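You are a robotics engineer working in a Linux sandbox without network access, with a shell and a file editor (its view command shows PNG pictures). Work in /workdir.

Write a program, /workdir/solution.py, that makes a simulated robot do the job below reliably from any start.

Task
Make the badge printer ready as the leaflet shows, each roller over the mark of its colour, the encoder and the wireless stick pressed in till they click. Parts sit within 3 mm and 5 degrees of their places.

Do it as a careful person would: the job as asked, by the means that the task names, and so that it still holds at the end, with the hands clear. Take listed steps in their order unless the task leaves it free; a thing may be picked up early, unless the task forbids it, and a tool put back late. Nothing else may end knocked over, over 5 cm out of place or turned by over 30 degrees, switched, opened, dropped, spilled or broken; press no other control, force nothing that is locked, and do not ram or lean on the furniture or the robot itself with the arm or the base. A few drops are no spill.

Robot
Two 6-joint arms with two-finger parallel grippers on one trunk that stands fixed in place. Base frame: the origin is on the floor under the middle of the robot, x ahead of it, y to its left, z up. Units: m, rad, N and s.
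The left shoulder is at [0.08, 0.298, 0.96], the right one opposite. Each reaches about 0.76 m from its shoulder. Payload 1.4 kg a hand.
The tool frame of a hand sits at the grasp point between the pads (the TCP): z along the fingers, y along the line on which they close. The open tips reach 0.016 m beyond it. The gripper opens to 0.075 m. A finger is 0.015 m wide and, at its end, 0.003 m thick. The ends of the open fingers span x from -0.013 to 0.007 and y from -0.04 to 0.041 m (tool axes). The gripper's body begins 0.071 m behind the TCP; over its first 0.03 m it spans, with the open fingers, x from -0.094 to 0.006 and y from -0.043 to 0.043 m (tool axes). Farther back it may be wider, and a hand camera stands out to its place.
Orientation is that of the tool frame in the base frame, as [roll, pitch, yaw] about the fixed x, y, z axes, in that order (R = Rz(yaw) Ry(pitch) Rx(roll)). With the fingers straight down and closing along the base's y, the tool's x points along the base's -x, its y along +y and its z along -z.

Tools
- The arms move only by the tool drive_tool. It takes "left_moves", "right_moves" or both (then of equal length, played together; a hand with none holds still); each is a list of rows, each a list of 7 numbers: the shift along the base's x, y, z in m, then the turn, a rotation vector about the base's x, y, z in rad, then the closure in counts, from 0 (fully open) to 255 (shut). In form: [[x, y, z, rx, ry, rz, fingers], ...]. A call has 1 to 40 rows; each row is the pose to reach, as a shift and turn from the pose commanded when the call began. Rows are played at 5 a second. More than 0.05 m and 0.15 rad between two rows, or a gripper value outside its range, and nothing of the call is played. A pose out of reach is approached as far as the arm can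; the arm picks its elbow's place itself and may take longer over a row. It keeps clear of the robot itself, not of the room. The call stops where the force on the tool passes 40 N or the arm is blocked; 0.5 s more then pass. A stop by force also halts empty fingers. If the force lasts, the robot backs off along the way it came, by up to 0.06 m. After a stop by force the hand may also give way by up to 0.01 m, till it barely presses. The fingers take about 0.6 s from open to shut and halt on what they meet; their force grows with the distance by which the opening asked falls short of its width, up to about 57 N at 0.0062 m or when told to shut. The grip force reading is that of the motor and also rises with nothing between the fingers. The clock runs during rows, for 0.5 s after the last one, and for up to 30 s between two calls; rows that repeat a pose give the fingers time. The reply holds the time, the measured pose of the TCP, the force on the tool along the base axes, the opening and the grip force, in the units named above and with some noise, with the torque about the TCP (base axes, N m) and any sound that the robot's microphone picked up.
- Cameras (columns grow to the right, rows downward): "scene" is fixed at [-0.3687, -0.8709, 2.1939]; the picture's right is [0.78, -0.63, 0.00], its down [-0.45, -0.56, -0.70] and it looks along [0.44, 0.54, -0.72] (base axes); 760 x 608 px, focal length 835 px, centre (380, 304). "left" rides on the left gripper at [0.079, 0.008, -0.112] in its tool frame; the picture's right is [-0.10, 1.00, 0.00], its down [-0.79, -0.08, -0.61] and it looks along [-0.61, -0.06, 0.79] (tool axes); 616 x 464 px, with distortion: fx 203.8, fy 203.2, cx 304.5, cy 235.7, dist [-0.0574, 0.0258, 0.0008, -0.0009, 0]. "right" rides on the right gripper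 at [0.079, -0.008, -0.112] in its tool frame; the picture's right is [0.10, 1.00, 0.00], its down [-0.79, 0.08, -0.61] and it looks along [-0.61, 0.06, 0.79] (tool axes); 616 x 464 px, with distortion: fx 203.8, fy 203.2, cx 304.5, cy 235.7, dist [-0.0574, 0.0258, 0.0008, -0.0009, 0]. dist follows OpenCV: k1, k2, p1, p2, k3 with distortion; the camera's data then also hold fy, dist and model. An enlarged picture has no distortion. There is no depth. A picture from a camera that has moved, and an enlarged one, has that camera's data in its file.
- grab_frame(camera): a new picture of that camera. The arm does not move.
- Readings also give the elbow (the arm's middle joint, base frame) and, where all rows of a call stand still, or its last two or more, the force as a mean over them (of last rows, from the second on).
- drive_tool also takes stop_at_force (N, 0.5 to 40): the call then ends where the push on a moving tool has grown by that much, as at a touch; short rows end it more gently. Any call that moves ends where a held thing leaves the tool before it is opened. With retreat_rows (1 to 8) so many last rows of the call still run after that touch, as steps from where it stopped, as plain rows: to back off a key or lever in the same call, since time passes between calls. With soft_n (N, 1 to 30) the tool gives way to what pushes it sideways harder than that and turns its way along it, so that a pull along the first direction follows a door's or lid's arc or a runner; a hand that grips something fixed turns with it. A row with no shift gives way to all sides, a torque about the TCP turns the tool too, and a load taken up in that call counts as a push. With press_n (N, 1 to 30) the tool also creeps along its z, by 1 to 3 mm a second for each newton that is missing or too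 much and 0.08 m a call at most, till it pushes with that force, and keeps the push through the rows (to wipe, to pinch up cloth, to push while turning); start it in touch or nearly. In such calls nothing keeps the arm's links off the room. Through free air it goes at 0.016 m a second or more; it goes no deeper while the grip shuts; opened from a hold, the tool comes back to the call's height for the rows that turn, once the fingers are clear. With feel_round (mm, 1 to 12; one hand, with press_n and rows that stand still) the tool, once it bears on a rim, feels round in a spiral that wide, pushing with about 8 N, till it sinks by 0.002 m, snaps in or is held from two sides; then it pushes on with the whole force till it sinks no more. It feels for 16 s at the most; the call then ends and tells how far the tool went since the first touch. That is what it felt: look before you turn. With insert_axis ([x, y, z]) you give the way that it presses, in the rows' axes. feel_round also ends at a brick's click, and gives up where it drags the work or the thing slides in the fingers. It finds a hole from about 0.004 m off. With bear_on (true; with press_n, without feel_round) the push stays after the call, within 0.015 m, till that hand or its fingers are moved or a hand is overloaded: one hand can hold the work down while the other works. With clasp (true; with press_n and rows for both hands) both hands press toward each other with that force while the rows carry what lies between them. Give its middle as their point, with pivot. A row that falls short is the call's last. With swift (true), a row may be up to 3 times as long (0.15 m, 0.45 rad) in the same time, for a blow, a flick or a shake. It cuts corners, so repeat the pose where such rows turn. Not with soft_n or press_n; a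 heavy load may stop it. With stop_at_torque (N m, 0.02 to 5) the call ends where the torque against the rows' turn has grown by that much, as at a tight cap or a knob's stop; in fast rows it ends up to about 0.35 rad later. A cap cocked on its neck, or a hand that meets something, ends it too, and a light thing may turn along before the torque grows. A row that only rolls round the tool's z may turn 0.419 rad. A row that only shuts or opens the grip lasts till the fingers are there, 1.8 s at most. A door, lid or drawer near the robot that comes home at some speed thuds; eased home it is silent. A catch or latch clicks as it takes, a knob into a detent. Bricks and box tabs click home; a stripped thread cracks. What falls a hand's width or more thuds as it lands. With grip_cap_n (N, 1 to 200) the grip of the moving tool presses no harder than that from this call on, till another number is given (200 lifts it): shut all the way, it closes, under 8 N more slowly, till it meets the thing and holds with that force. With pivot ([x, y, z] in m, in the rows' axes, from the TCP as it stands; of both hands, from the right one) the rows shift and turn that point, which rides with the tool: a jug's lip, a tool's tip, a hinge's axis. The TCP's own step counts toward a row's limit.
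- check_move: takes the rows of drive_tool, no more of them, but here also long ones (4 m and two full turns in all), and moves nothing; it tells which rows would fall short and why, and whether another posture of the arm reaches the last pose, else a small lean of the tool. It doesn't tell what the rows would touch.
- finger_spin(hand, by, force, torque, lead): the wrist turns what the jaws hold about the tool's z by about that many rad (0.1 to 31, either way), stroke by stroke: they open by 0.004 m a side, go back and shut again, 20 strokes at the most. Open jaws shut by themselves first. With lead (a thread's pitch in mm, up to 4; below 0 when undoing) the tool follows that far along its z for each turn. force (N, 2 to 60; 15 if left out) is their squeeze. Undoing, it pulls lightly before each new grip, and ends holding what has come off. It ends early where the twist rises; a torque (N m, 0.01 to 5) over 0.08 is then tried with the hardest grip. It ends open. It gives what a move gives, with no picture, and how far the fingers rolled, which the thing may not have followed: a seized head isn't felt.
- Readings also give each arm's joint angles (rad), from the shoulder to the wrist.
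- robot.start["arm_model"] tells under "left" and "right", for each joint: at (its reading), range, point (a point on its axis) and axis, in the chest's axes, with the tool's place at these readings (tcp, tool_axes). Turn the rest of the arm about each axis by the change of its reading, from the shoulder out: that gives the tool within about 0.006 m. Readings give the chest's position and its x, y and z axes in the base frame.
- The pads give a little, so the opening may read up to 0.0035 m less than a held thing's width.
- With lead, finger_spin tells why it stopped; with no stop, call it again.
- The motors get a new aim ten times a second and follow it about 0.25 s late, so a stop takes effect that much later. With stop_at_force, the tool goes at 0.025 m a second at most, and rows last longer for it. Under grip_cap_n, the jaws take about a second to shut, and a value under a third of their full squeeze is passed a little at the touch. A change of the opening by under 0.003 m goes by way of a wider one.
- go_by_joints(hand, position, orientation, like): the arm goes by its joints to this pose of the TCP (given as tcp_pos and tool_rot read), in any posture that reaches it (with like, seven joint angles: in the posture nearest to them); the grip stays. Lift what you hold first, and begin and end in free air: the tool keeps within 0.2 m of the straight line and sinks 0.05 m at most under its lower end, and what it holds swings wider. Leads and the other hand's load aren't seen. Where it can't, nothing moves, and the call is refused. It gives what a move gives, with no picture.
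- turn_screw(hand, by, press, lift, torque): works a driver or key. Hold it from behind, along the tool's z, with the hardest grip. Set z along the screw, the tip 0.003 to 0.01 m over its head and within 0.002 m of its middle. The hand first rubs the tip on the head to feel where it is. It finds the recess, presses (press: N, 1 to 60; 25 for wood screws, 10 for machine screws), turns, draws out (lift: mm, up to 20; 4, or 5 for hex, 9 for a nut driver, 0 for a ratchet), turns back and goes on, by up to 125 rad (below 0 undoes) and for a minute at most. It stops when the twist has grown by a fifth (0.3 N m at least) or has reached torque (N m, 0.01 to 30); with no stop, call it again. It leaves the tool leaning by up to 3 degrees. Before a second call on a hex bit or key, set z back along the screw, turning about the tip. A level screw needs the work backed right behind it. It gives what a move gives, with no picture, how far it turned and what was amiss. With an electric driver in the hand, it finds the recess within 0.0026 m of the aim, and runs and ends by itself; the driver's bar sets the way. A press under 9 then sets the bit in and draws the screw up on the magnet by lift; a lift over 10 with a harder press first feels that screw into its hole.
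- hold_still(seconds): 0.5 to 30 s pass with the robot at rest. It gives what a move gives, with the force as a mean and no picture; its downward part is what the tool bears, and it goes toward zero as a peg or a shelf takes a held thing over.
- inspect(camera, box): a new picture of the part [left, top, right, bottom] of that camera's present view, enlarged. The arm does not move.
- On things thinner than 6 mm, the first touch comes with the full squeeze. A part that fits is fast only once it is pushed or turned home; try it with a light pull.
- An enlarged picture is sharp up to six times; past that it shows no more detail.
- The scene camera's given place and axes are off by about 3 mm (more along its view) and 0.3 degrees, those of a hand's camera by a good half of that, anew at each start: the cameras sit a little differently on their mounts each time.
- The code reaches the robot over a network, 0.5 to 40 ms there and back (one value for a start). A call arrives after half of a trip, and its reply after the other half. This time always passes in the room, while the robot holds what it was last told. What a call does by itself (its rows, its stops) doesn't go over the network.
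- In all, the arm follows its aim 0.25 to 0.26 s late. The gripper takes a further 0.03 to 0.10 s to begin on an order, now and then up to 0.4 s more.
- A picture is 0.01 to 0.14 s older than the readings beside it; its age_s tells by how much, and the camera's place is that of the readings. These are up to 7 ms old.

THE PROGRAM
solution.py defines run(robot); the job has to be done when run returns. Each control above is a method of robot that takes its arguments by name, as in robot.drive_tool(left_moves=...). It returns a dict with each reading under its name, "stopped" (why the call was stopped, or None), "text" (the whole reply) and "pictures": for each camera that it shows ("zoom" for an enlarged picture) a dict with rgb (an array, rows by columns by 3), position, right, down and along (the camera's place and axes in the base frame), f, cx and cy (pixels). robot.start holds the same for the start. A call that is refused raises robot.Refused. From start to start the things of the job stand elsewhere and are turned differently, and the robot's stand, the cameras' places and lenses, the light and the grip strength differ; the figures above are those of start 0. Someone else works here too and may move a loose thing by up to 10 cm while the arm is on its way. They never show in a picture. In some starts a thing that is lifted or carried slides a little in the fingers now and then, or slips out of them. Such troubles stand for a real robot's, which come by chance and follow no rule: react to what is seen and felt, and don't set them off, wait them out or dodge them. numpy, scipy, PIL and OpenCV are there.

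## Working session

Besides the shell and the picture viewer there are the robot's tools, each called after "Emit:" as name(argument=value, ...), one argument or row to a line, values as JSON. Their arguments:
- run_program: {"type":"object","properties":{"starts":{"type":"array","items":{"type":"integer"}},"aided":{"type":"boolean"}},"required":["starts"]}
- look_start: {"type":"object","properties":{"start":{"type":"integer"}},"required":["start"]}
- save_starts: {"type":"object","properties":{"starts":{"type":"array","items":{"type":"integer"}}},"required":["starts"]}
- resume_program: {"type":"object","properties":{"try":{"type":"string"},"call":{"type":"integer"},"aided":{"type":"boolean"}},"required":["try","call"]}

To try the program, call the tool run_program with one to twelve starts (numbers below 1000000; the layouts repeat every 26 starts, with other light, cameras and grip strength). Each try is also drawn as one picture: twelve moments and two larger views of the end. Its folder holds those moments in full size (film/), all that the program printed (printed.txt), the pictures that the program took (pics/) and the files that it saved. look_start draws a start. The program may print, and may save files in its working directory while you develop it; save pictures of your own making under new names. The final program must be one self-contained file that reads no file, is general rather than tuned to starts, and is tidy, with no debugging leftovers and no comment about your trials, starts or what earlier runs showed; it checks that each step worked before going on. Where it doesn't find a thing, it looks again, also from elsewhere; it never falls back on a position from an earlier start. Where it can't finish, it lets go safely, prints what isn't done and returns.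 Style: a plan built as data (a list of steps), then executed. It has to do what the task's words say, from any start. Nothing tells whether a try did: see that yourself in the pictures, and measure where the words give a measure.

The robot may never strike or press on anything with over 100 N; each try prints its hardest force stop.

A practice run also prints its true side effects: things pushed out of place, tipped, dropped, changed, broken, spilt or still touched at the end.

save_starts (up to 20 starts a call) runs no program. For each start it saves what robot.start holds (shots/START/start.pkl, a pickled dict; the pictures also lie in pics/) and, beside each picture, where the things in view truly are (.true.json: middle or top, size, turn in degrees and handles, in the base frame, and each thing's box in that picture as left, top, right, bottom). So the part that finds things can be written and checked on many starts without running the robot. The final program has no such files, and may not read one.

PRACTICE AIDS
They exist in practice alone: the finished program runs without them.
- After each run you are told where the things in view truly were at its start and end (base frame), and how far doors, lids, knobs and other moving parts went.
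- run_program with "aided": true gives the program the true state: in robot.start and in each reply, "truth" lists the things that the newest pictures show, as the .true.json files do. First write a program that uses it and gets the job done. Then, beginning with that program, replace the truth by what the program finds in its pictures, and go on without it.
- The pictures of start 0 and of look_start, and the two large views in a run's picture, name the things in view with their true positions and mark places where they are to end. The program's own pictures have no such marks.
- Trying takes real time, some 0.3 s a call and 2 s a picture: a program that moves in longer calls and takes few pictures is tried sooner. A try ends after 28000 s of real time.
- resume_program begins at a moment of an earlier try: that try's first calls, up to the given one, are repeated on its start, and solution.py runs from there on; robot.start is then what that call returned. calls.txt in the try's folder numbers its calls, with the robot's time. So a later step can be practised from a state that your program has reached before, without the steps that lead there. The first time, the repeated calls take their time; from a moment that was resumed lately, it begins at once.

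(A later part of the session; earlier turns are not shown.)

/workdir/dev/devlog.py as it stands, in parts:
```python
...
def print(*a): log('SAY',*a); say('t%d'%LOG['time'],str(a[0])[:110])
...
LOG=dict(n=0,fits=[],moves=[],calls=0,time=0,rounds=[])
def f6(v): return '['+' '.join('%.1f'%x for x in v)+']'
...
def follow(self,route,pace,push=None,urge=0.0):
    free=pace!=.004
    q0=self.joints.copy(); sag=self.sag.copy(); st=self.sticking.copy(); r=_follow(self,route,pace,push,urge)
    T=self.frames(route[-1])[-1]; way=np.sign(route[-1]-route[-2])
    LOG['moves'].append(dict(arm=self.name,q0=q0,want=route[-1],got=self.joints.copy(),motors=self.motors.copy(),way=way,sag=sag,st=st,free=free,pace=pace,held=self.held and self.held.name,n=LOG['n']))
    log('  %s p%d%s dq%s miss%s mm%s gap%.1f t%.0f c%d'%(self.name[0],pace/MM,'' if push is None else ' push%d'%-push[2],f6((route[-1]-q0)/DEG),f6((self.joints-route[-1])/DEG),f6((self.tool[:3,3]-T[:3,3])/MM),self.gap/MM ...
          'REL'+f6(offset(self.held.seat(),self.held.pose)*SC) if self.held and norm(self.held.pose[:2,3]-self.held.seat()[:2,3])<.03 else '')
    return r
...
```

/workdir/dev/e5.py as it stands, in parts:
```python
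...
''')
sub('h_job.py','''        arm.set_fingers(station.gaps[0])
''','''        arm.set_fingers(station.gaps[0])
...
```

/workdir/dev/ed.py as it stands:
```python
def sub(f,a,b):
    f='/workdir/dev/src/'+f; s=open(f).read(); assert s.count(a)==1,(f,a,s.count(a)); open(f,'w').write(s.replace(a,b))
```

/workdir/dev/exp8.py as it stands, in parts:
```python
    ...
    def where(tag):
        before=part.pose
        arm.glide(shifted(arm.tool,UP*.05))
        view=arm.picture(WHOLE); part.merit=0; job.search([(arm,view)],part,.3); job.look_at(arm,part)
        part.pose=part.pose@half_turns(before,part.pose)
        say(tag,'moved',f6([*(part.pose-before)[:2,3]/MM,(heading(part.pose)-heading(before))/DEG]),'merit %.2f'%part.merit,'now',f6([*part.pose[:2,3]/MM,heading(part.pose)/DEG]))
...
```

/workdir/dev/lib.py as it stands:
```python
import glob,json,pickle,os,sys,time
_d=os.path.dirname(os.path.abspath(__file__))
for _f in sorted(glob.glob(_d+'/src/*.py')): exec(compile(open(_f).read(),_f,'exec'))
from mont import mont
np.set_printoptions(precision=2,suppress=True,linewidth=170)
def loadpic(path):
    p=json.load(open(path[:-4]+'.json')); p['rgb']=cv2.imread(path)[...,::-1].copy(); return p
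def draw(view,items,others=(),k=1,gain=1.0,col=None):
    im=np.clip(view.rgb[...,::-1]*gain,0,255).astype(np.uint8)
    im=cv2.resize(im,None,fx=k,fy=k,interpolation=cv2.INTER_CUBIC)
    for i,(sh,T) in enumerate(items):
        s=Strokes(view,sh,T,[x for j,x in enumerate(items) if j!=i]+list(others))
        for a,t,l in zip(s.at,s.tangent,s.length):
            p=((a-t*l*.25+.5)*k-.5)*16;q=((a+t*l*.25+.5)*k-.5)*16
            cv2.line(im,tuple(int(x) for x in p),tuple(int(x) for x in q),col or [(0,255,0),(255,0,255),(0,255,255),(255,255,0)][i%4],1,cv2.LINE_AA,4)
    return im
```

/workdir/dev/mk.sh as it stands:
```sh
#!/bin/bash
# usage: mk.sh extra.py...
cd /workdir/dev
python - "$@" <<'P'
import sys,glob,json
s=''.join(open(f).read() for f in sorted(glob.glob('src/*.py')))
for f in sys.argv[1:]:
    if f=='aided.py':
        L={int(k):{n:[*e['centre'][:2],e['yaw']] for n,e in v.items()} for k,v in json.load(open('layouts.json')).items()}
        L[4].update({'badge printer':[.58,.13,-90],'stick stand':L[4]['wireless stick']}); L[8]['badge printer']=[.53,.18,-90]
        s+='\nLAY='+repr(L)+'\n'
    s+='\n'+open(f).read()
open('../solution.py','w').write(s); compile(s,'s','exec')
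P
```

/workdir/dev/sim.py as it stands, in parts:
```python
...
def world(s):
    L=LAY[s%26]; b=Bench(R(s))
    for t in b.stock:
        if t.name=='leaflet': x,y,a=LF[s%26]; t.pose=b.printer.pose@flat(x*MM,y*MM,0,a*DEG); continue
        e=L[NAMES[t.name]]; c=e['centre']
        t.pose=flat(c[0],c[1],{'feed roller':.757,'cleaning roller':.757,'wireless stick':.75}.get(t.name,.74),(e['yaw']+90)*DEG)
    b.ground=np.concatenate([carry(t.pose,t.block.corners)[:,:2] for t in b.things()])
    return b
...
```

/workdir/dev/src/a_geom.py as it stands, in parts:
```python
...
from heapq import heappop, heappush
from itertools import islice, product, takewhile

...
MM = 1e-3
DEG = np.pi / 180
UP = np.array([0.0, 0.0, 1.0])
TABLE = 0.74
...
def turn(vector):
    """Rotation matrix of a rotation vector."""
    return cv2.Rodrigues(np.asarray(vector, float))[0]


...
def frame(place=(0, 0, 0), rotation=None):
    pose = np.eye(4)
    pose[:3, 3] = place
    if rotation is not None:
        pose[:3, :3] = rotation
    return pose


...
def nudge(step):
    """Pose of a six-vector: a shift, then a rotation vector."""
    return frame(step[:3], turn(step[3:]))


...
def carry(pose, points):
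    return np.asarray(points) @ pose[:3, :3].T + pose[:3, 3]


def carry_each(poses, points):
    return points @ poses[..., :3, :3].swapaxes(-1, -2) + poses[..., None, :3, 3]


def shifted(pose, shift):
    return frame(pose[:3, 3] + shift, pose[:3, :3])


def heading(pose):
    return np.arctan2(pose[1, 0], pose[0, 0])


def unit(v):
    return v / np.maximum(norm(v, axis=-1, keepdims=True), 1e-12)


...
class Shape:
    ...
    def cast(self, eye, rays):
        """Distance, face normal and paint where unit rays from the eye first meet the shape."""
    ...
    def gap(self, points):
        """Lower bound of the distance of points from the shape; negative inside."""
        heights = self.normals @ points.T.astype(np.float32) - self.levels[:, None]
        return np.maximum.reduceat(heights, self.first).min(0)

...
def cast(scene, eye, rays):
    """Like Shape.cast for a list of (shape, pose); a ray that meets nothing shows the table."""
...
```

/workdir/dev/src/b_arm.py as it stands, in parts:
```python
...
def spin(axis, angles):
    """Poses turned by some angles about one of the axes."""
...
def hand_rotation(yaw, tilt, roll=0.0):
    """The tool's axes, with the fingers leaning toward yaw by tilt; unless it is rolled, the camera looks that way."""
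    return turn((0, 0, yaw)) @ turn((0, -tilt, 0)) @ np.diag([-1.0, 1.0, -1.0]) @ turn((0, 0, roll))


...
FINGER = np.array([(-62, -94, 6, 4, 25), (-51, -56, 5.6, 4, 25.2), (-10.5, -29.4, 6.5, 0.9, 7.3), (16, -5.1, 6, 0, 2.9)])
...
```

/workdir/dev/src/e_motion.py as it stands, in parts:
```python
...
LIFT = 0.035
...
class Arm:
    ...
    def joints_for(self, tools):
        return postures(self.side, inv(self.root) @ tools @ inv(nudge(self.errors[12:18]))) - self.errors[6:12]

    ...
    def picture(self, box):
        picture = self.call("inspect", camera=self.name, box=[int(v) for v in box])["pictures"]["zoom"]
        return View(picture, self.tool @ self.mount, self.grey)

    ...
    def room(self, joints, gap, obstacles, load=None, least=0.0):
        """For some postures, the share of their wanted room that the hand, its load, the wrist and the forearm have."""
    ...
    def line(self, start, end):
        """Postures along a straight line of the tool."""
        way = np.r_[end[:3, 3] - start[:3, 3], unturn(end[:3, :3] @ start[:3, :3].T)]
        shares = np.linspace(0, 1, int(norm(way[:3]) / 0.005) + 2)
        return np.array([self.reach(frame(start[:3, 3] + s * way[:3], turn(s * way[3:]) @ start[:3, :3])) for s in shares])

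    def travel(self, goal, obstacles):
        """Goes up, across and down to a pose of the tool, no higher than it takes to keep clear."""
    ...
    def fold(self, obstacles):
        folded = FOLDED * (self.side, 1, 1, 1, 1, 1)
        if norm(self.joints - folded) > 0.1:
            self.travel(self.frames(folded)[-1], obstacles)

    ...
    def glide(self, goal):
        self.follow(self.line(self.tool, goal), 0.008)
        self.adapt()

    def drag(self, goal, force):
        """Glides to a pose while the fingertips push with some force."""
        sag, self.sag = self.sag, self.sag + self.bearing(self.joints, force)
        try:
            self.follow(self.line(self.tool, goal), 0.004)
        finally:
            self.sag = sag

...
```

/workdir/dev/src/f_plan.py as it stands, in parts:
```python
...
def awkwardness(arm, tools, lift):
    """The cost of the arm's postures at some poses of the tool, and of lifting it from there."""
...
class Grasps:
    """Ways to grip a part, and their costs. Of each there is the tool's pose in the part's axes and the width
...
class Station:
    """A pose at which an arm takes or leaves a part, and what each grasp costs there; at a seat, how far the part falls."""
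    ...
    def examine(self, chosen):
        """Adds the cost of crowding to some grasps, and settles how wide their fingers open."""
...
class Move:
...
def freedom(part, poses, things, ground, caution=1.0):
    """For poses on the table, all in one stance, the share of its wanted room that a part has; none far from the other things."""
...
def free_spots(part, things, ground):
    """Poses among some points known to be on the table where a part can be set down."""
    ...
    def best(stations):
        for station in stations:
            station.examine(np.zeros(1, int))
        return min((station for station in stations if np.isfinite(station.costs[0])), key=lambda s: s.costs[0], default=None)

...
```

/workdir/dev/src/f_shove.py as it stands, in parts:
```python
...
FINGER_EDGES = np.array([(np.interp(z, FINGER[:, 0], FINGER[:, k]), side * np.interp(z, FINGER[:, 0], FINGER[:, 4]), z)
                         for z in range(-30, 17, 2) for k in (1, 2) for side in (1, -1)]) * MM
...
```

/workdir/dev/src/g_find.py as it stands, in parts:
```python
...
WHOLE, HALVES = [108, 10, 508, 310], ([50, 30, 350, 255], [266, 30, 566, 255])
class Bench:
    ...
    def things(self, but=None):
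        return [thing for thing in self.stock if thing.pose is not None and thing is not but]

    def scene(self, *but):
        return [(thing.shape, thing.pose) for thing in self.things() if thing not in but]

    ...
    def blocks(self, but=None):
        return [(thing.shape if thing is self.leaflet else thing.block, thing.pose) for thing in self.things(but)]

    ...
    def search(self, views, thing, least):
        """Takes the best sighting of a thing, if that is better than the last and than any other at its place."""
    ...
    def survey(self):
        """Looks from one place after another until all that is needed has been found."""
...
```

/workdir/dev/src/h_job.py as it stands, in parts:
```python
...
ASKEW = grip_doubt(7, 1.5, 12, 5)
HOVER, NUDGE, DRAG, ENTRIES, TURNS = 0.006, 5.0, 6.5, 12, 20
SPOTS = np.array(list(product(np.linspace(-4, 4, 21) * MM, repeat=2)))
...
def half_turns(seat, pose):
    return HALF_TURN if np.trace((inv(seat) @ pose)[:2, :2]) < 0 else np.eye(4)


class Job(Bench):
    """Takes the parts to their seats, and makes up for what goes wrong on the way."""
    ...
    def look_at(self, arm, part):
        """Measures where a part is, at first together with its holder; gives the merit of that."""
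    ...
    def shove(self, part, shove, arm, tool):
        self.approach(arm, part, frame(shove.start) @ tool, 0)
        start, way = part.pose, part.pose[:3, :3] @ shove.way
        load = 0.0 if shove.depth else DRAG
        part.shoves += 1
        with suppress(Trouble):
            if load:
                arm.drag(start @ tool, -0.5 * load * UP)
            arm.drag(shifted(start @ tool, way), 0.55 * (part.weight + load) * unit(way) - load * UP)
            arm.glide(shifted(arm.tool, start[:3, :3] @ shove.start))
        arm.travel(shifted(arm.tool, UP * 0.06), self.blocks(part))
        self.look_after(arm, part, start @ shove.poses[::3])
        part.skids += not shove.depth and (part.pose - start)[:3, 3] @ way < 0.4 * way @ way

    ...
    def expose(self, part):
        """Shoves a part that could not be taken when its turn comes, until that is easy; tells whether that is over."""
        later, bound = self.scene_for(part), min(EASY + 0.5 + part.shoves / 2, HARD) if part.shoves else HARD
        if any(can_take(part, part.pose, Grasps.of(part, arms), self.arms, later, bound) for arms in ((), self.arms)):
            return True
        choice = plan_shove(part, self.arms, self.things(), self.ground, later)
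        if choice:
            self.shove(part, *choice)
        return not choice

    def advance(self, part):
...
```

```bash
cd /workdir/dev; cat > t68.py <<'E'
from sim import *
for s in range(26):
    b=world(s); out=[]
    for n in ('card stack','encoder'):
        p=b.parts[n]; d=min(norm(p.pose[:2,3]-a.shoulder[:2,3]) for a in b.arms)
        gaps=sorted((t.block.gap(carry(inv(t.pose),p.pose[None,:3,3]+UP*.005))[0],t.name) for t in b.things(p))
        out.append('%s (%.2f,%.2f) d%.2f %s %.2f'%(n[:4],*p.pose[:2,3],d,gaps[0][1][:8],gaps[0][0]))
    print(s,' | '.join(out))
E
python t68.py; cat o1.txt o2.txt
```

```text
0 card (0.48,-0.15) d0.45 card wei 0.09 | enco (0.42,0.29) d0.36 printer 0.05
1 card (0.32,-0.01) d0.39 hopper l 0.09 | enco (0.39,0.53) d0.40 hood 0.10
2 card (0.50,-0.24) d0.45 hopper 0.07 | enco (0.44,-0.01) d0.48 printer 0.07
3 card (0.40,-0.17) d0.36 card wei 0.07 | enco (0.37,0.16) d0.34 roller r 0.03
4 card (0.42,-0.25) d0.36 card wei 0.06 | enco (0.59,0.38) d0.53 printer 0.06
5 card (0.50,-0.17) d0.46 card wei 0.08 | enco (0.35,0.04) d0.39 stick st 0.07
6 card (0.49,-0.10) d0.47 catcher 0.06 | enco (0.43,0.00) d0.47 printer 0.04
7 card (0.72,-0.17) d0.67 printer 0.07 | enco (0.57,-0.29) d0.51 printer 0.04
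8 card (0.79,-0.16) d0.75 leaflet 0.11 | enco (0.48,0.47) d0.46 hood 0.06
9 card (0.51,-0.25) d0.45 hopper 0.06 | enco (0.38,0.21) d0.33 roller r 0.05
10 card (0.60,-0.16) d0.56 printer 0.11 | enco (0.44,-0.01) d0.48 hopper l 0.05
11 card (0.59,-0.03) d0.60 card wei 0.06 | enco (0.69,0.33) d0.63 printer 0.04
12 card (0.41,-0.22) d0.36 hopper 0.07 | enco (0.53,0.26) d0.48 printer 0.04
13 card (0.55,-0.13) d0.51 catcher 0.10 | enco (0.30,0.08) d0.32 hopper l 0.05
14 card (0.49,-0.07) d0.49 printer 0.06 | enco (0.38,0.02) d0.42 stick st 0.08
15 card (0.57,-0.21) d0.52 card wei 0.07 | enco (0.44,0.32) d0.38 roller r 0.08
16 card (0.72,-0.27) d0.66 catcher 0.10 | enco (0.44,0.15) d0.41 roller r 0.03
17 card (0.35,-0.24) d0.30 card wei 0.08 | enco (0.36,0.09) d0.37 stick st 0.03
18 card (0.54,-0.32) d0.48 hopper 0.07 | enco (0.43,0.35) d0.37 ribbon c 0.05
19 card (0.29,-0.00) d0.38 card wei 0.07 | enco (0.52,0.53) d0.51 printer 0.06
20 card (0.60,-0.07) d0.59 catcher 0.08 | enco (0.42,0.00) d0.47 printer 0.04
21 card (0.48,-0.29) d0.42 printer 0.08 | enco (0.40,0.08) d0.41 roller r 0.05
22 card (0.41,-0.12) d0.40 hopper 0.06 | enco (0.28,0.35) d0.22 roller r 0.06
23 card (0.38,-0.03) d0.42 encoder 0.10 | enco (0.48,0.01) d0.51 printer 0.03
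24 card (0.39,-0.05) d0.42 hopper l 0.07 | enco (0.39,0.21) d0.34 stick st 0.04
25 card (0.49,-0.21) d0.44 catcher 0.05 | enco (0.33,0.06) d0.36 stick st 0.05
0 P(0.53,0.23) 23s hopp:R4.5 w31 t55d/b44>t55d/b45 | weig:R2.9 w28 t0d/b81>t0d/b89 + L0.3 w28 t25d/b50>t25d/b58 | catc:R3.5 w60 t35d/b47>t35d/b107 + L0.0 w60 t0d/b53>t0d/b52
1 P(0.53,0.18) 15s catc:R2.7 w60 t10d/b52>t10d/b99 + L0.0 w60 t0d/b51>t0d/b50
2 P(0.58,0.03) 40s catc:R4.5 w3 t30d/b45>t30d/b68 + L0.8 w3 t25d/b57>t25d/b55
15 P(0.63,0.08) 95s cass:L4.2 w29 t50d/b55>t50d/b48 d3 | hood:L13.2 w25 t75d/b24>t75d/b60 skew-39/0 + L1.6 w56 t50d/b55>t50d/b57 | stac:R7.8 w54 t40d/b87>t50u/b52 STAND + R4.2 w54 t0d/b56>t90d/b41 d42 | catc:R12.0 w9 t60d/b32>t55d/b87 skew0/-30 + L1.0 w3 t30d/b50>t30d/b45
```

```bash
cd /workdir/dev; cat > exp11.py <<'E'

TESTS=[(38,90,6.5,0),(44,90,6.5,2),(50,90,6.5,0),(50,90,13,0),(60,90,6.5,1),(60,90,13,1),(60,90,6.5,2),(60,90,13,2),(65,65,6.5,0),(65,65,13,2),(65,65,6.5,3),(65,65,6.5,1),
       (50,115,6.5,0),(55,115,6.5,2),(50,45,6.5,0),(50,20,6.5,2),(50,0,6.5,0),(60,0,13,1),(45,65,6.5,3),(55,50,6.5,2),(70,45,6.5,0),(40,90,3,2)]
def run(robot):
  try:
    job=Job(robot); job.survey(); arm=job.arms[1]; part=job.parts['card stack']; job.arms[0].fold(job.blocks())
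    def look():
        view=arm.picture(WHOLE); part.merit=0; before=part.pose; job.search([(arm,view)],part,.3); job.look_at(arm,part); part.pose=part.pose@half_turns(before,part.pose)
    for tilt,roll,load,d in TESTS:
        inward=unit(np.array([.06,-.3,0])-part.pose[:3,3]*(1,1,0)); base=np.arctan2(-inward[1],-inward[0]); way=turn(UP*d*np.pi/2)@inward
        opts=[]
        for az in range(-30,31,5):
            R=hand_rotation(base+az*DEG,tilt*DEG,roll*DEG); P=FINGER_EDGES@R.T; low=P[P[:,2]<P[:,2].min()+.0005].mean(0)
            T=frame(part.pose[:3,3]+UP*.02-low-way*.008,R); opts.append((float(max(awkwardness(arm,T,.03),awkwardness(arm,shifted(T,way*.02),.03)))+abs(az)/100,az,R,low,T))
        c,az,R,low,T=min(opts,key=lambda o:o[0]); r=arm.room(arm.joints_for(shifted(T,UP*.003))[None],0,job.scene())[0]
        if not np.isfinite(c) or r<.3: say(tilt,roll,'skip',c,r); continue
        rel=inv(part.pose)@T; arm.opening=0
        arm.travel(shifted(T,UP*.04),job.blocks()); look(); before=part.pose
        arm.glide(shifted(part.pose@rel,UP*.003)); T0=arm.tool; note=''
        try:
            arm.drag(part.pose@rel,-.5*load*UP); T0=arm.tool
            arm.drag(shifted(part.pose@rel,way*.012),.55*(part.weight+load)*way-load*UP)
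        except Trouble: note='BLOCK'
        dt=(carry(arm.tool,low@R)-carry(T0,low@R))/MM
        arm.follow(arm.line(arm.tool,shifted(arm.tool,UP*.01)),.008); arm.travel(shifted(arm.tool,UP*.04),job.blocks(part)); look()
        say(tilt,roll,load,'d%d'%d,np.round(-R[2],2),'tip',f6([dt@way,dt[2]]),'moved',f6([(part.pose-before)[:3,3]@way/MM]),note)
  except Exception: say(traceback.format_exc()[-600:])
  finally: pickle.dump({k:v for k,v in LOG.items() if k!='job'},open('log.pkl','wb'))
E
./mk.sh devlog.py exp11.py; sleep 200; cat o1.txt o2.txt
```

```text
0 P(0.53,0.23) 23s hopp:R4.5 w31 t55d/b44>t55d/b45 | weig:R2.9 w28 t0d/b81>t0d/b89 + L0.3 w28 t25d/b50>t25d/b58 | catc:R3.5 w60 t35d/b47>t35d/b107 + L0.0 w60 t0d/b53>t0d/b52
1 P(0.53,0.18) 15s catc:R2.7 w60 t10d/b52>t10d/b99 + L0.0 w60 t0d/b51>t0d/b50
2 P(0.58,0.03) 40s catc:R4.5 w3 t30d/b45>t30d/b68 + L0.8 w3 t25d/b57>t25d/b55
3 P(0.58,0.03) 58s hopp:R4.9 w31 t60d/b31>t60d/b103 | stac:R5.8 w54 t40d/b128>t40d/b32 d36 | catc:R3.7 w60 t25d/b55>t25d/b99 + L0.8 w3 t25d/b52>t25d/b55
4 P(0.58,0.13) 87s hood:L3.6 w14 t30d/b54>t30d/b54 + L0.7 w56 t35d/b54>t35d/b58 | stac:R7.6 w54 t0d/b83>t0d/b96 + R5.0 w54 t55d/b99>t55d/b35 d36 | catc:R3.6 w60 t25d/b51>t25d/b74 + L0.7 w3 t20d/b51>t20d/b49
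5 P(0.58,0.13) 48s stac:R5.0 w54 t55d/b112>t55d/b35 d36 | catc:R5.6 w60 t50d/b39>t50d/b89 + L0.7 w3 t20d/b51>t20d/b49
6 P(0.53,0.23) 35s hopp:R3.7 w60 t60d/b32>t60d/b51 | stac:R3.6 w54 t10d/b56>t10d/b72 + L1.0 w54 t20u/b56>t20u/b48 d36 | catc:R2.6 w60 t5d/b50>t5d/b79 + L0.0 w60 t0d/b56>t0d/b52
9 P(0.58,0.03) 49s enco:L3.7 w18 t35d/b131>t35d/b42 d3 | stac:R4.1 w54 t50d/b117>t50d/b39 d36 | catc:R5.8 w60 t55d/b44>t55d/b94 + L0.8 w3 t25d/b55>t25d/b55
15 P(0.63,0.08) 95s cass:L4.2 w29 t50d/b55>t50d/b48 d3 | hood:L13.2 w25 t75d/b24>t75d/b60 skew-39/0 + L1.6 w56 t50d/b55>t50d/b57 | stac:R7.8 w54 t40d/b87>t50u/b52 STAND + R4.2 w54 t0d/b56>t90d/b41 d42 | catc:R12.0 w9 t60d/b32>t55d/b87 skew0/-30 + L1.0 w3 t30d/b50>t30d/b45
16 P(0.63,0.13) 100s cass:L3.6 w29 t45d/b80>t45d/b50 d3 | hood:L6.2 w14 t55d/b45>t55d/b90 + L1.3 w56 t45d/b58>t45d/b57 | hopp:R5.9 w60 t35d/b51>t35d/b62 + R2.2 w2 t45d/b57>t45d/b43 | stac:R10.8 w61 t55d/b42>t35u/b65 STAND skew-17/0 + R4.4 w54 t5u/b51>t85d/b32 d42 | catc:R3.7 w60 t15d/b52>t15d/b61 + L1.0 w3 t30d/b51>t30d/b46
17 P(0.53,0.13) 27s catc:R4.7 w3 t45d/b46>t45d/b72 + L0.0 w60 t0d/b52>t0d/b52
18 P(0.58,0.13) 54s stac:R6.0 w54 t40d/b91>t50u/b63 STAND + R2.5 w54 t20u/b62>t70d/b43 d36 | weig:R3.5 w28 t40d/b130>t40d/b41 | catc:R5.3 w3 t45d/b44>t45d/b65 + L0.7 w3 t20d/b54>t20d/b49
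19 P(0.48,0.28) 37s hood:L6.2 w56 t70d/b35>t70d/b96 + L0.0 w56 t10d/b58>t10d/b65 | catc:L9.9 w9 t60d/b25>t55d/b121 skew0/-30
```

Emit:
run_program(
  starts=[16],
  aided=true,
)

```text
start 16: the program ran to its end; ended at 336 s after 203 calls; force stops 0; side effects: none; picture: runs/033_start16/film.png
truly, at the start (base frame, m): feed roller middle [0.496, 0.21, 0.757], turned -87.0 degrees; cleaning roller middle [0.493, 0.257, 0.757], turned -87.0 degrees; ribbon cassette middle [0.52, 0.435, 0.754], turned 30.0 degrees; printer hood middle [0.746, 0.393, 0.78], turned 179.0 degrees; card hopper middle [0.648, -0.115, 0.766], turned -177.0 degrees; blank card stack middle [0.72, -0.271, 0.75], turned 55.0 degrees; card weight middle [0.453, -0.009, 0.75], turned 111.0 degrees; hopper lid middle [0.478, -0.14, 0.751], turned -37.0 degrees; card catcher middle [0.553, -0.281, 0.754], turned 54.0 degrees; card encoder middle [0.444, 0.152, 0.75], turned 40.0 degrees; wireless stick middle [0.522, 0.104, 0.769], turned -104.0 degrees
truly, at the end (base frame, m): feed roller middle [0.496, 0.21, 0.757], turned -87.0 degrees; cleaning roller middle [0.493, 0.257, 0.757], turned -87.0 degrees; ribbon cassette middle [0.52, 0.435, 0.754], turned 30.0 degrees; printer hood middle [0.746, 0.393, 0.78], turned 179.0 degrees; card hopper middle [0.648, -0.115, 0.766], turned -177.0 degrees; blank card stack middle [0.766, -0.336, 0.75], turned 51.0 degrees; card weight middle [0.453, -0.009, 0.75], turned 111.0 degrees; hopper lid middle [0.478, -0.14, 0.751], turned -37.0 degrees; card catcher middle [0.553, -0.281, 0.754], turned 54.0 degrees; card encoder middle [0.444, 0.152, 0.75], turned 40.0 degrees; wireless stick middle [0.522, 0.104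, 0.769], turned -104.0 degrees; roller rest middle [0.495, 0.233, 0.752], turned -87.0 degrees; printer leaflet middle [0.906, 0.086, 0.873], turned -94.0 degrees
38 90 6.5 d0 [ 0.   -0.62  0.79] tip [18.1 -3.3] moved [14.3] 
44 90 6.5 d2 [ 0.   -0.69  0.72] tip [16.1 -0.5] moved [17.6] 
50 90 6.5 d0 [ 0.   -0.77  0.64] tip [20.1 -3.5] moved [0.1] 
50 90 13 d0 [ 0.   -0.77  0.64] tip [22.2 1.8] moved [0.4] BLOCK
60 90 6.5 d1 [ 0.   -0.87  0.5 ] tip [26.0 -1.7] moved [22.1] 
60 90 13 d1 [ 0.   -0.87  0.5 ] tip [38.5 3.1] moved [36.4] BLOCK
60 90 6.5 d2 [ 0.   -0.87  0.5 ] tip [13.4 -0.6] moved [12.5] 
60 90 13 d2 [ 0.   -0.87  0.5 ] tip [14.2 3.5] moved [17.1] BLOCK
65 65 skip 0.8660726073889511 0.28675244251886994
65 65 skip 0.8660726073889511 0.13965645763609139
65 65 skip 0.8660726073889511 0.13992592030101347
65 65 6.5 d1 [ 0.38 -0.82  0.42] tip [25.8 -1.9] moved [20.3] 
50 115 6.5 d0 [-0.32 -0.69  0.64] tip [19.0 -3.9] moved [-0.2] 
55 115 6.5 d2 [-0.35 -0.74  0.57] tip [14.3 -1.0] moved [0.5] 
50 45 6.5 d0 [ 0.54 -0.54  0.64] tip [20.9 -3.3] moved [0.4] 
50 20 skip inf 1.0
50 0 6.5 d0 [ 0.77 -0.    0.64] tip [25.8 -3.1] moved [1.6] 
60 0 13 d1 [ 0.87 -0.    0.5 ] tip [68.0 -16.3] moved [5.1] BLOCK
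45 65 6.5 d3 [ 0.3  -0.64  0.71] tip [34.6 -2.2] moved [12.7] 
55 50 6.5 d2 [ 0.53 -0.63  0.57] tip [15.1 -0.4] moved [0.3] 
70 45 skip inf -0.39788438149613825
40 90 3 d2 [ 0.   -0.64  0.77] tip [14.3 -0.0] moved [12.7]
```

```bash
cd /workdir/dev; python - <<'E'
s=open('exp11.py').read()
a=s.index('TESTS='); b=s.index('def run')
s=s[:a]+'''TESTS=[(44,90,6.5,2),(44,90,6.5,2),(57,90,6.5,0),(60,90,6.5,2),(60,90,6.5,0),(64,90,6.5,2),(64,90,6.5,0),(68,90,6.5,2),(68,90,6.5,0),(64,70,6.5,2),(64,70,6.5,0),(68,70,6.5,2),(68,70,6.5,0),
  (64,105,6.5,2),(64,105,6.5,0),(64,90,3.5,2),(64,90,3.5,0),(64,-90,6.5,2),(64,-90,6.5,0),(72,80,6.5,2),(72,80,6.5,0),(60,70,6.5,0),(60,105,6.5,0)]
'''+s[b:]
s=s.replace("0,job.scene())[0]","0,job.scene(part))[0]").replace("r<.3","r<.1").replace(",note)",",note,'r%d'%(norm(part.pose[:2,3]-(.06,-.3))/MM))")
open('exp11.py','w').write(s)
E
./mk.sh devlog.py exp11.py; cat o1.txt o2.txt | tail -n +1 | grep -v "^[0-69] \|^1[5-9] "
```

```text
10 P(0.58,0.13) 50s stac:R6.2 w54 t35u/b48>t35u/b29 d42 | catc:R4.1 w3 t25d/b50>t25d/b90 + L0.7 w3 t20d/b53>t20d/b49
12 P(0.58,0.03) 63s stac:R4.5 w54 t25u/b50>t25u/b32 d42 | weig:R4.3 w31 t55d/b45>t55d/b86 d6 skew-19/0 | catc:R3.8 w60 t25d/b47>t25d/b91 + L0.8 w3 t25d/b52>t25d/b55
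13 P(0.53,0.18) 25s hood:L3.7 w56 t70d/b36>t70d/b120 | catc:R2.9 w60 t20d/b47>t20d/b107 + L0.0 w60 t0d/b52>t0d/b50
14 P(0.53,0.18) 16s catc:R3.6 w60 t30d/b44>t30d/b113 + L0.0 w60 t0d/b54>t0d/b51
20 P(0.53,0.23) 51s stac:R4.3 w54 t35d/b51>t35d/b103 + L1.0 w54 t20u/b89>t20u/b48 d36 | catc:R3.7 w60 t35d/b45>t35d/b109 + L0.0 w60 t0d/b51>t0d/b52
21 P(0.63,-0.02) 68s roll:L3.6 w16 t55d/b120>t55d/b37 d3 | cass:L4.0 w29 t50d/b91>t50d/b48 d3 | stac:R9.0 w54 t40u/b92>t50d/b58 STAND + L5.1 w20 t50u/b95>t90u/b54 d30 | catc:R5.5 w60 t45d/b49>t45d/b74 + L1.2 w3 t35d/b49>t35d/b47
22 P(0.53,0.18) 16s catc:R2.6 w60 t5d/b50>t5d/b86 + L0.0 w60 t0d/b53>t0d/b51
23 P(0.58,-0.07) 51s enco:R4.3 w20 t31d/b66>t30d/b42 d3 skew0/-10 | cass:L6.0 w58 t0d/b103>t0d/b85 + R3.4 w29 t40d/b44>t40d/b47 d3 | hood:L3.9 w14 t75d/b99>t75d/b43 | stac:R3.8 w54 t25u/b80>t25u/b32 d42 | catc:R6.8 w3 t55d/b39>t55d/b98 + L0.9 w3 t30d/b60>t30d/b51
24 P(0.58,0.23) 58s hood:L5.9 w14 t65d/b45>t65d/b85 + L0.4 w56 t30d/b51>t30d/b60 | hopp:R5.4 w60 t45d/b48>t45d/b96 + L1.3 w2 t35d/b50>t35d/b47 | stac:L5.1 w54 t40d/b99>t40d/b31 d42 | weig:R3.4 w10 t0d/b66>t0d/b57 + L0.9 w28 t30d/b56>t30d/b47 | catc:R4.1 w60 t20u/b52>t20u/b81 + L0.8 w3 t25d/b53>t25d/b54
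25 P(0.53,0.08) 4s 
```

Emit:
run_program(
  starts=[42],
  aided=true,
)

```text
start 42: the program ran to its end; ended at 404 s after 263 calls; force stops 0; side effects: none; picture: runs/034_start42/film.png
truly, at the start (base frame, m): feed roller middle [0.496, 0.21, 0.757], turned -87.0 degrees; cleaning roller middle [0.493, 0.258, 0.757], turned -87.0 degrees; ribbon cassette middle [0.519, 0.436, 0.754], turned 30.0 degrees; printer hood middle [0.746, 0.393, 0.78], turned 179.0 degrees; card hopper middle [0.648, -0.115, 0.766], turned -177.0 degrees; blank card stack middle [0.72, -0.27, 0.75], turned 56.0 degrees; card weight middle [0.453, -0.009, 0.75], turned 111.0 degrees; hopper lid middle [0.478, -0.14, 0.751], turned -37.0 degrees; card catcher middle [0.553, -0.28, 0.754], turned 54.0 degrees; card encoder middle [0.444, 0.152, 0.75], turned 40.0 degrees; wireless stick middle [0.522, 0.105, 0.769], turned -104.0 degrees; roller rest middle [0.494, 0.233, 0.752], turned -87.0 degrees
truly, at the end (base frame, m): feed roller middle [0.496, 0.21, 0.757], turned -87.0 degrees; cleaning roller middle [0.493, 0.258, 0.757], turned -87.0 degrees; ribbon cassette middle [0.519, 0.436, 0.754], turned 30.0 degrees; printer hood middle [0.746, 0.393, 0.78], turned 179.0 degrees; card hopper middle [0.648, -0.115, 0.766], turned -177.0 degrees; blank card stack middle [0.77, -0.27, 0.75], turned 55.0 degrees; card weight middle [0.453, -0.009, 0.75], turned 111.0 degrees; hopper lid middle [0.478, -0.14, 0.751], turned -37.0 degrees; card catcher middle [0.553, -0.28, 0.754], turned 54.0 degrees; card encoder middle [0.444, 0.152, 0.75], turned 40.0 degrees; wireless stick middle [0.522, 0.105, 0.769], turned -104.0 degrees; printer leaflet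 middle [0.906, 0.086, 0.873], turned -94.0 degrees; badge printer middle [0.63, 0.13, 0.79], turned -90.0 degrees; roller rest middle [0.494, 0.233, 0.752], turned -87.0 degrees; stick stand middle [0.522, 0.105, 0.749], turned -104.0 degrees
44 90 6.5 d2 [ 0.   -0.69  0.72] tip [17.7 -0.2] moved [18.9]  r669
44 90 6.5 d2 [ 0.   -0.69  0.72] tip [16.3 -0.4] moved [18.9]  r689
57 90 6.5 d0 [ 0.   -0.84  0.54] tip [17.5 1.0] moved [-0.6] BLOCK r689
60 90 6.5 d2 [ 0.   -0.87  0.5 ] tip [13.7 -0.5] moved [2.7]  r691
60 90 6.5 d0 [ 0.   -0.87  0.5 ] tip [15.1 1.1] moved [2.0] BLOCK r689
64 90 6.5 d2 [ 0.   -0.9   0.44] tip [13.5 -0.9] moved [2.8]  r692
64 90 6.5 d0 [ 0.   -0.9   0.44] tip [15.0 1.1] moved [0.9] BLOCK r690
68 90 6.5 d2 [ 0.   -0.93  0.37] tip [11.8 -1.1] moved [2.0]  r692
68 90 6.5 d0 [ 0.   -0.93  0.37] tip [14.0 1.6] moved [1.7] BLOCK r691
64 70 6.5 d2 [ 0.31 -0.84  0.44] tip [11.7 -0.8] moved [6.3]  r698
64 70 6.5 d0 [ 0.31 -0.84  0.44] tip [13.8 1.6] moved [0.4] BLOCK r697
68 70 6.5 d2 [ 0.32 -0.87  0.37] tip [13.4 -1.1] moved [2.4]  r700
68 70 6.5 d0 [ 0.32 -0.87  0.37] tip [13.8 1.0] moved [0.8] BLOCK r699
64 105 skip inf 0.11804476712204415
64 105 skip inf 0.11804476712203027
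64 90 3.5 d2 [ 0.   -0.9   0.44] tip [12.9 -0.6] moved [2.6]  r701
64 90 3.5 d0 [ 0.   -0.9   0.44] tip [15.6 -1.6] moved [0.5]  r701
64 -90 6.5 d2 [0.   0.9  0.44] tip [12.9 -1.3] moved [2.7]  r703
64 -90 6.5 d0 [0.   0.9  0.44] tip [12.9 1.0] moved [1.2] BLOCK r701
72 80 6.5 d2 [ 0.17 -0.94  0.31] tip [13.1 -1.1] moved [1.6]  r704
72 80 6.5 d0 [ 0.17 -0.94  0.31] tip [14.3 1.7] moved [0.5] BLOCK r703
60 70 6.5 d0 [ 0.3  -0.81  0.5 ] tip [12.9 1.2] moved [0.6] BLOCK r703
60 105 6.5 d0 [-0.22 -0.84  0.5 ] tip [13.2 1.6] moved [-0.2] BLOCK r703
```

```bash
cd /workdir/dev; cp -r src src_bak8; cat > src/f_shove.py <<'E'


# ---------------------------------------------------------------- shoving what no grasp reaches

STAND_OFF, INSET, FRICTION, DRAG = 0.008, 0.005, 0.35, 4.0
EASY, HARD = 3.5, 12.0
# Up to the first lean the pads touch a part's top; beyond it the smooth backs of the fingers do, which often skid.
DRAG_LEANS = np.radians([43, 71])
FINGER_EDGES = np.array([(np.interp(z, FINGER[:, 0], FINGER[:, k]), side * np.interp(z, FINGER[:, 0], FINGER[:, 4]), z)
                         for z in range(-30, 17, 2) for k in (1, 2) for side in (1, -1)]) * MM
LEANINGS = np.array([hand_rotation(*np.radians(angles))
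                     for angles in product(range(-45, 46, 15), np.arange(0, 71, 2.5), (-110, -90, -60, -30, 0, 30, 60, 90, 110))])


def can_take(part, pose, grasps, arms, obstacles, bound):
    """Whether a part can be taken at a pose for less than some cost."""
    for arm in arms:
        station = Station(arm, part, grasps, pose, obstacles, True)
        costs = grasps.costs + station.costs
        order = np.argsort(costs)[:np.sum(costs < bound)]
        for chosen in np.split(order, (20, 200)):
            station.examine(chosen)
            if np.any(grasps.costs[chosen] + station.costs[chosen] < bound):
                return True
    return False


class Shove:
    """A straight stroke of the shut fingers, in a part's axes. Their tips press on its top, or they reach down its side."""

    def __init__(self, part, point, way, depth=0.0, risk=0.0):
        self.point, self.way, self.depth, self.risk = point, way, depth, risk
        self.start = -unit(way) * STAND_OFF if depth else UP * 0.003
        self.poses = [np.eye(4)]
        for _ in range(6):
            step, lever = way @ self.poses[-1][:3, :3] / 6, point * (1, 1, 0) * bool(depth)
            twist = np.cross(lever, step) / (lever @ lever + norm(part.shape.high[:2]) ** 2)
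            self.poses.append(self.poses[-1] @ nudge(np.r_[step - np.cross(twist, lever), twist]))
        self.poses = np.array(self.poses)

    @classmethod
    def of(cls, part):
        """Drags that do not tip a part, and pushes where its sides are high enough."""
        def height(point):
            return max(1 - part.shape.cast(point + UP, -UP[None])[0][0], 0)

        half, axes, found = part.shape.high * (1, 1, 0), np.eye(3), []
        points = [axes[half.argmax()] * share * half.max() for share in (0, 0.45, -0.45)]
        points += [(half - INSET) * (x, y, 0) for x in (1, -1) for y in (1, -1)]
        for point, way in product(points, spin(2, np.arange(12) * np.pi / 6)[:, :3, 0]):
            bearing = point * DRAG / (DRAG + part.weight) + 1.3 * FRICTION * height(point) * way
            if height(point) and np.all(np.abs(bearing)[:2] < half[:2]):
                risk = 0.002 / np.min((half - np.abs(point))[:2])
                found += [cls(part, point + UP * height(point), length * way, 0.0, risk) for length in (0.03, 0.07)]
        for axis, side, share in product((0, 1), (1, -1), (0, 0.7, -0.7)):
            point = axes[axis] * side * half[axis] + axes[1 - axis] * share * half[1 - axis]
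            top = height(point * 0.98)
            if top > 0.015:
                found.append(cls(part, point + UP * 0.008, -side * axes[axis] * min(1.5 * half.max(), 0.04), top - 0.008))
        return found

    def best_tool(self, part, pose, arms, obstacles, lean):
        """The cost, the arm and the pose of its tool, in the part's axes, that suit the stroke best."""
        at, before, way = carry(pose, self.point), pose[:3, :3] @ self.start, pose[:3, :3] @ self.way
        leanings, options = LEANINGS if self.depth else LEANINGS[-LEANINGS[:, 2, 2] > np.cos(lean)], []
        for arm in arms:
            outward = at - arm.shoulder[:3, 3]
            tools = np.tile(np.eye(4), (len(leanings), 1, 1))
            tools[:, :3, :3] = turn(UP * np.arctan2(outward[1], outward[0])) @ leanings
            points = carry_each(tools, FINGER_EDGES)
            lowest = points[..., 2].min(1)
            heights = points[..., 2] - lowest[:, None]
            lead = np.where(heights < self.depth, points @ unit(way), -1) if self.depth else -heights
            touching = lead > lead.max(1)[:, None] - MM
            tools[:, :3, 3] = at - np.c_[np.sum(points * touching[..., None], 1)[:, :2] / touching.sum(1)[:, None], lowest]
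            costs = np.maximum(*(awkwardness(arm, frame(shift) @ tools, LIFT) for shift in (before, way)))
            level = heights[:, FINGER_EDGES[:, 2] < -0.009].min(1) < 0.006
            costs[tools[:, :3, 2] @ unit(way) < -0.3 if self.depth else level] = np.inf
            shares = np.ones(len(tools))
            for shift, own in ((before, [(part.shape, pose)]), (way, []), (way / 2, [])):
                fair = np.isfinite(costs) & (shares > 0.1)
                if fair.any():
                    joints = arm.joints_for(frame(shift) @ tools[fair])
                    shares[fair] = np.minimum(shares[fair], arm.room(joints, 0, obstacles + own))
            costs = np.where(shares > 0.1, costs + 10 * (1 - shares) ** 2, np.inf)
            options.append((costs.min(), arm, inv(pose) @ tools[costs.argmin()]))
        return min(options, key=lambda option: option[0])


def plan_shove(part, arms, things, ground, later, lean):
    """The first of the fewest and surest shoves that leave a part easy to take among the obstacles of a later time."""
    def strokes(poses, goals):
        turns = np.arcsin(np.minimum(np.abs(np.sum(poses[:, None, :3, 0] * goals[:, :3, 1], -1)), 1))
        return np.hypot(norm(poses[:, None, :3, 3] - goals[:, :3, 3], axis=-1) / 0.04, turns / 0.25).min(1)

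    def easy(pose):
        return can_take(part, pose, grasps, arms, later, EASY)

    grasps, shoves, spots = Grasps.of(part), Shove.of(part), free_spots(part, things, ground)
    spots = spots[(spots[:, 2, 2] > 0.9) & (spots[:, 0, 0] > -0.01)]
    goals = np.array(list(islice(filter(easy, spots[np.argsort(strokes(spots, part.pose[None]))[:800]]), 25)))
    if not len(goals) or not shoves or part.pose[2, 2] < 0.99 or part.pose[2, 3] > TABLE + 0.015:
        return None
    obstacles = [(thing.shape, thing.pose) for thing in things if thing is not part]
    paths, queue, order, seen = np.array([shove.poses for shove in shoves]), [], count(), set()

    def branch(pose, cost, first):
        ends = pose @ paths[:, -1]
        shares = freedom(part, (pose @ paths).reshape(-1, 4, 4), things, ground, 0.4).reshape(len(paths), -1)
        free = shares[:, 2:].min(1) >= max(shares[0, 0] - 0.1, -0.5)
        for k, rest in zip(np.flatnonzero(free), strokes(ends[free], goals)):
            spent = cost + 1 + shoves[k].risk + (0 if shoves[k].depth else 0.5 * part.skids)
            heappush(queue, (spent + 2 * rest, next(order), spent, pose, shoves[k], first, False))

    branch(part.pose, 0, None)
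    for _ in range(4000):
        if not queue:
            break
        rank, _, cost, pose, shove, first, tried = heappop(queue)
        end = pose @ shove.poses[-1]
        cell = tuple(np.round(np.r_[end[:2, 3] / 0.015, heading(end) / 0.12]))
        if cell in seen:
            continue
        if not tried:
            effort, arm, tool = shove.best_tool(part, pose, arms, obstacles, lean)
            if np.isfinite(effort):
                heappush(queue, (rank + effort / 4, next(order), cost + effort / 4, pose, shove, first or (shove, arm, tool), True))
        elif easy(end):
            return first
        else:
            seen.add(cell)
            branch(end, cost, first)
    return None
E
python - <<'E'
from ed import sub
sub('a_geom.py','from itertools import islice, product, takewhile','from itertools import count, islice, product, takewhile')
sub('h_job.py','HOVER, NUDGE, DRAG, ENTRIES, TURNS = 0.006, 5.0, 6.5, 12, 20','HOVER, NUDGE, ENTRIES, TURNS = 0.006, 5.0, 12, 20')
sub('h_job.py','0.55 * (part.weight + load)','FRICTION * (part.weight + load)')
sub('h_job.py','''        choice = plan_shove(part, self.arms, self.things(), self.ground, later)
        if choice:
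            self.shove(part, *choice)
        return not choice
''','''        for lean in DRAG_LEANS:
            choice = plan_shove(part, self.arms, self.things(), self.ground, later, lean)
            if choice:
                self.shove(part, *choice)
                return False
        return True
''')
E
grep -n "\bcount\b" src/*.py | cut -c1-150; cat lib.py | head -30; cat t53.py
```

```text
src/a_geom.py:5:from itertools import count, islice, product, takewhile
src/a_geom.py:112:        count = len(outline)
src/a_geom.py:114:        low, high = np.zeros((2, count, 3))
src/a_geom.py:120:        cap = np.tile(np.eye(3)[axis], (count, 1))
src/a_geom.py:125:        none = np.zeros((count, 1))
src/c_vision.py:155:    def __init__(self, pose, information=None, quality=0.0, count=0.0):
src/c_vision.py:156:        self.pose, self.quality, self.count = pose, quality, count
src/c_vision.py:158:        self.merit = quality * count / (count + 3)
src/e_motion.py:254:            count = int(max(norm(way[:3]) / 0.045, norm(way[3:]) / 0.12)) + 1
src/e_motion.py:255:            poses += [start @ nudge(way * k / count) for k in range(1, count)] + [pose]
src/e_motion.py:284:        count = int(marks[-1] / pace + 2 + 2 * (marks[-1] > 2 * pace))
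src/e_motion.py:285:        speeds = np.minimum(np.minimum(np.arange(1, count + 1) / 2, np.arange(count, 0, -1) ** 1.5 / 6), 1)
src/f_plan.py:218:    for count, n in enumerate(np.argsort(hopes)[:400]):
src/f_plan.py:219:        if hopes[n] >= bound - count / 200:
src/f_shove.py:105:    paths, queue, order, seen = np.array([shove.poses for shove in shoves]), [], count(), set()
src/g_find.py:8:def rectangles(view, height, half, paints, covered, near=None, count=3):
src/g_find.py:36:            for _ in range(count):
src/g_find.py:45:            if len(chosen) == count:
src/g_find.py:156:            if wider.quality > max(fit.quality + 0.1, 0.35) and wider.count > 6:
src/g_find.py:159:        if fit.quality < 0.3 or fit.count < 6:
src/g_find.py:210:                  key=lambda fit: fit.quality * fit.count)
src/g_find.py:211:        merit = fit.quality * fit.count / (fit.count + 15)
src/g_find.py:250:        for count, lookouts in enumerate(LOOKOUTS + LOOKOUTS[:2]):
src/g_find.py:253:            if count and all(thing.merit >= FAIR for thing in needed):
import glob,json,pickle,os,sys,time
_d=os.path.dirname(os.path.abspath(__file__))
for _f in sorted(glob.glob(_d+'/src/*.py')): exec(compile(open(_f).read(),_f,'exec'))
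from mont import mont
np.set_printoptions(precision=2,suppress=True,linewidth=170)
def loadpic(path):
    p=json.load(open(path[:-4]+'.json')); p['rgb']=cv2.imread(path)[...,::-1].copy(); return p
def draw(view,items,others=(),k=1,gain=1.0,col=None):
    im=np.clip(view.rgb[...,::-1]*gain,0,255).astype(np.uint8)
    im=cv2.resize(im,None,fx=k,fy=k,interpolation=cv2.INTER_CUBIC)
    for i,(sh,T) in enumerate(items):
        s=Strokes(view,sh,T,[x for j,x in enumerate(items) if j!=i]+list(others))
        for a,t,l in zip(s.at,s.tangent,s.length):
            p=((a-t*l*.25+.5)*k-.5)*16;q=((a+t*l*.25+.5)*k-.5)*16
            cv2.line(im,tuple(int(x) for x in p),tuple(int(x) for x in q),col or [(0,255,0),(255,0,255),(0,255,255),(255,255,0)][i%4],1,cv2.LINE_AA,4)
    return im
from sim import *
def solve(b,p):
    o=''; seat=p.seat(); t0=time.time()
    for leg in range(4):
        m=plan_move(p,b.arms,b.things(),b.ground)
        if m is None: o+='FAIL'; break
        p.pose=m.target.pose; seated=m.target.drop is not None
        o+='%s%.1f w%d %s>%s'%(m.arm.name[0].upper(),m.cost,m.met_width/MM+.5,descr(m,m.source.pose@m.met),descr(m,m.target.pose@m.held))+' up%d'%np.argmax(np.abs(m.target.pose[2,:3]))+' skew'*int(m.met_width!=m.held_width)
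        if seated: break
        o+=' + '
    return o+' %.0fs'%(time.time()-t0)
def at_turn(s,name):
    b=world(s); part=b.parts[name]
    for p in b.parts.values():
        if p is part: break
        p.pose=p.seat()
    part.fall(); return b,part
if __name__=='__main__':
  if sys.argv[1]=='known':
    b,p=at_turn(7,'feed roller'); p.pose=flat(.509,-.118+.012,.751,87*DEG); print(b.holders[1].pose[:2,3],b.printer.pose[:2,3]); p.pose[0,3]=b.printer.pose[0,3]-.079; print(solve(b,p))
    b,p=at_turn(4,'card stack'); p.pose=flat(.379,-.239,.767,0)@spin(1,np.pi/2)@frame((0,0,-.01)); print(solve(b,p))
  else:
    name=sys.argv[1]; rng=np.random.default_rng(1)
    for s in map(int,sys.argv[2:]):
        b,p=at_turn(s,name); home=p.pose; spots=free_spots(p,b.things(),b.ground)
        if p.tumbles: spots=spots[np.abs(spots[:,2,2])<.5]
        spots=spots[norm(spots[:,:2,3]-home[:2,3],axis=1)<.12]
        for k in rng.choice(len(spots),3):
            p.pose=spots[k]; print(s,name,np.round(p.pose[:2,3],2),'up',np.round(p.pose[2,:3]),'z->%d'%(np.arctan2(p.pose[1,2],p.pose[0,2])/DEG),solve(b,p),flush=True)
```

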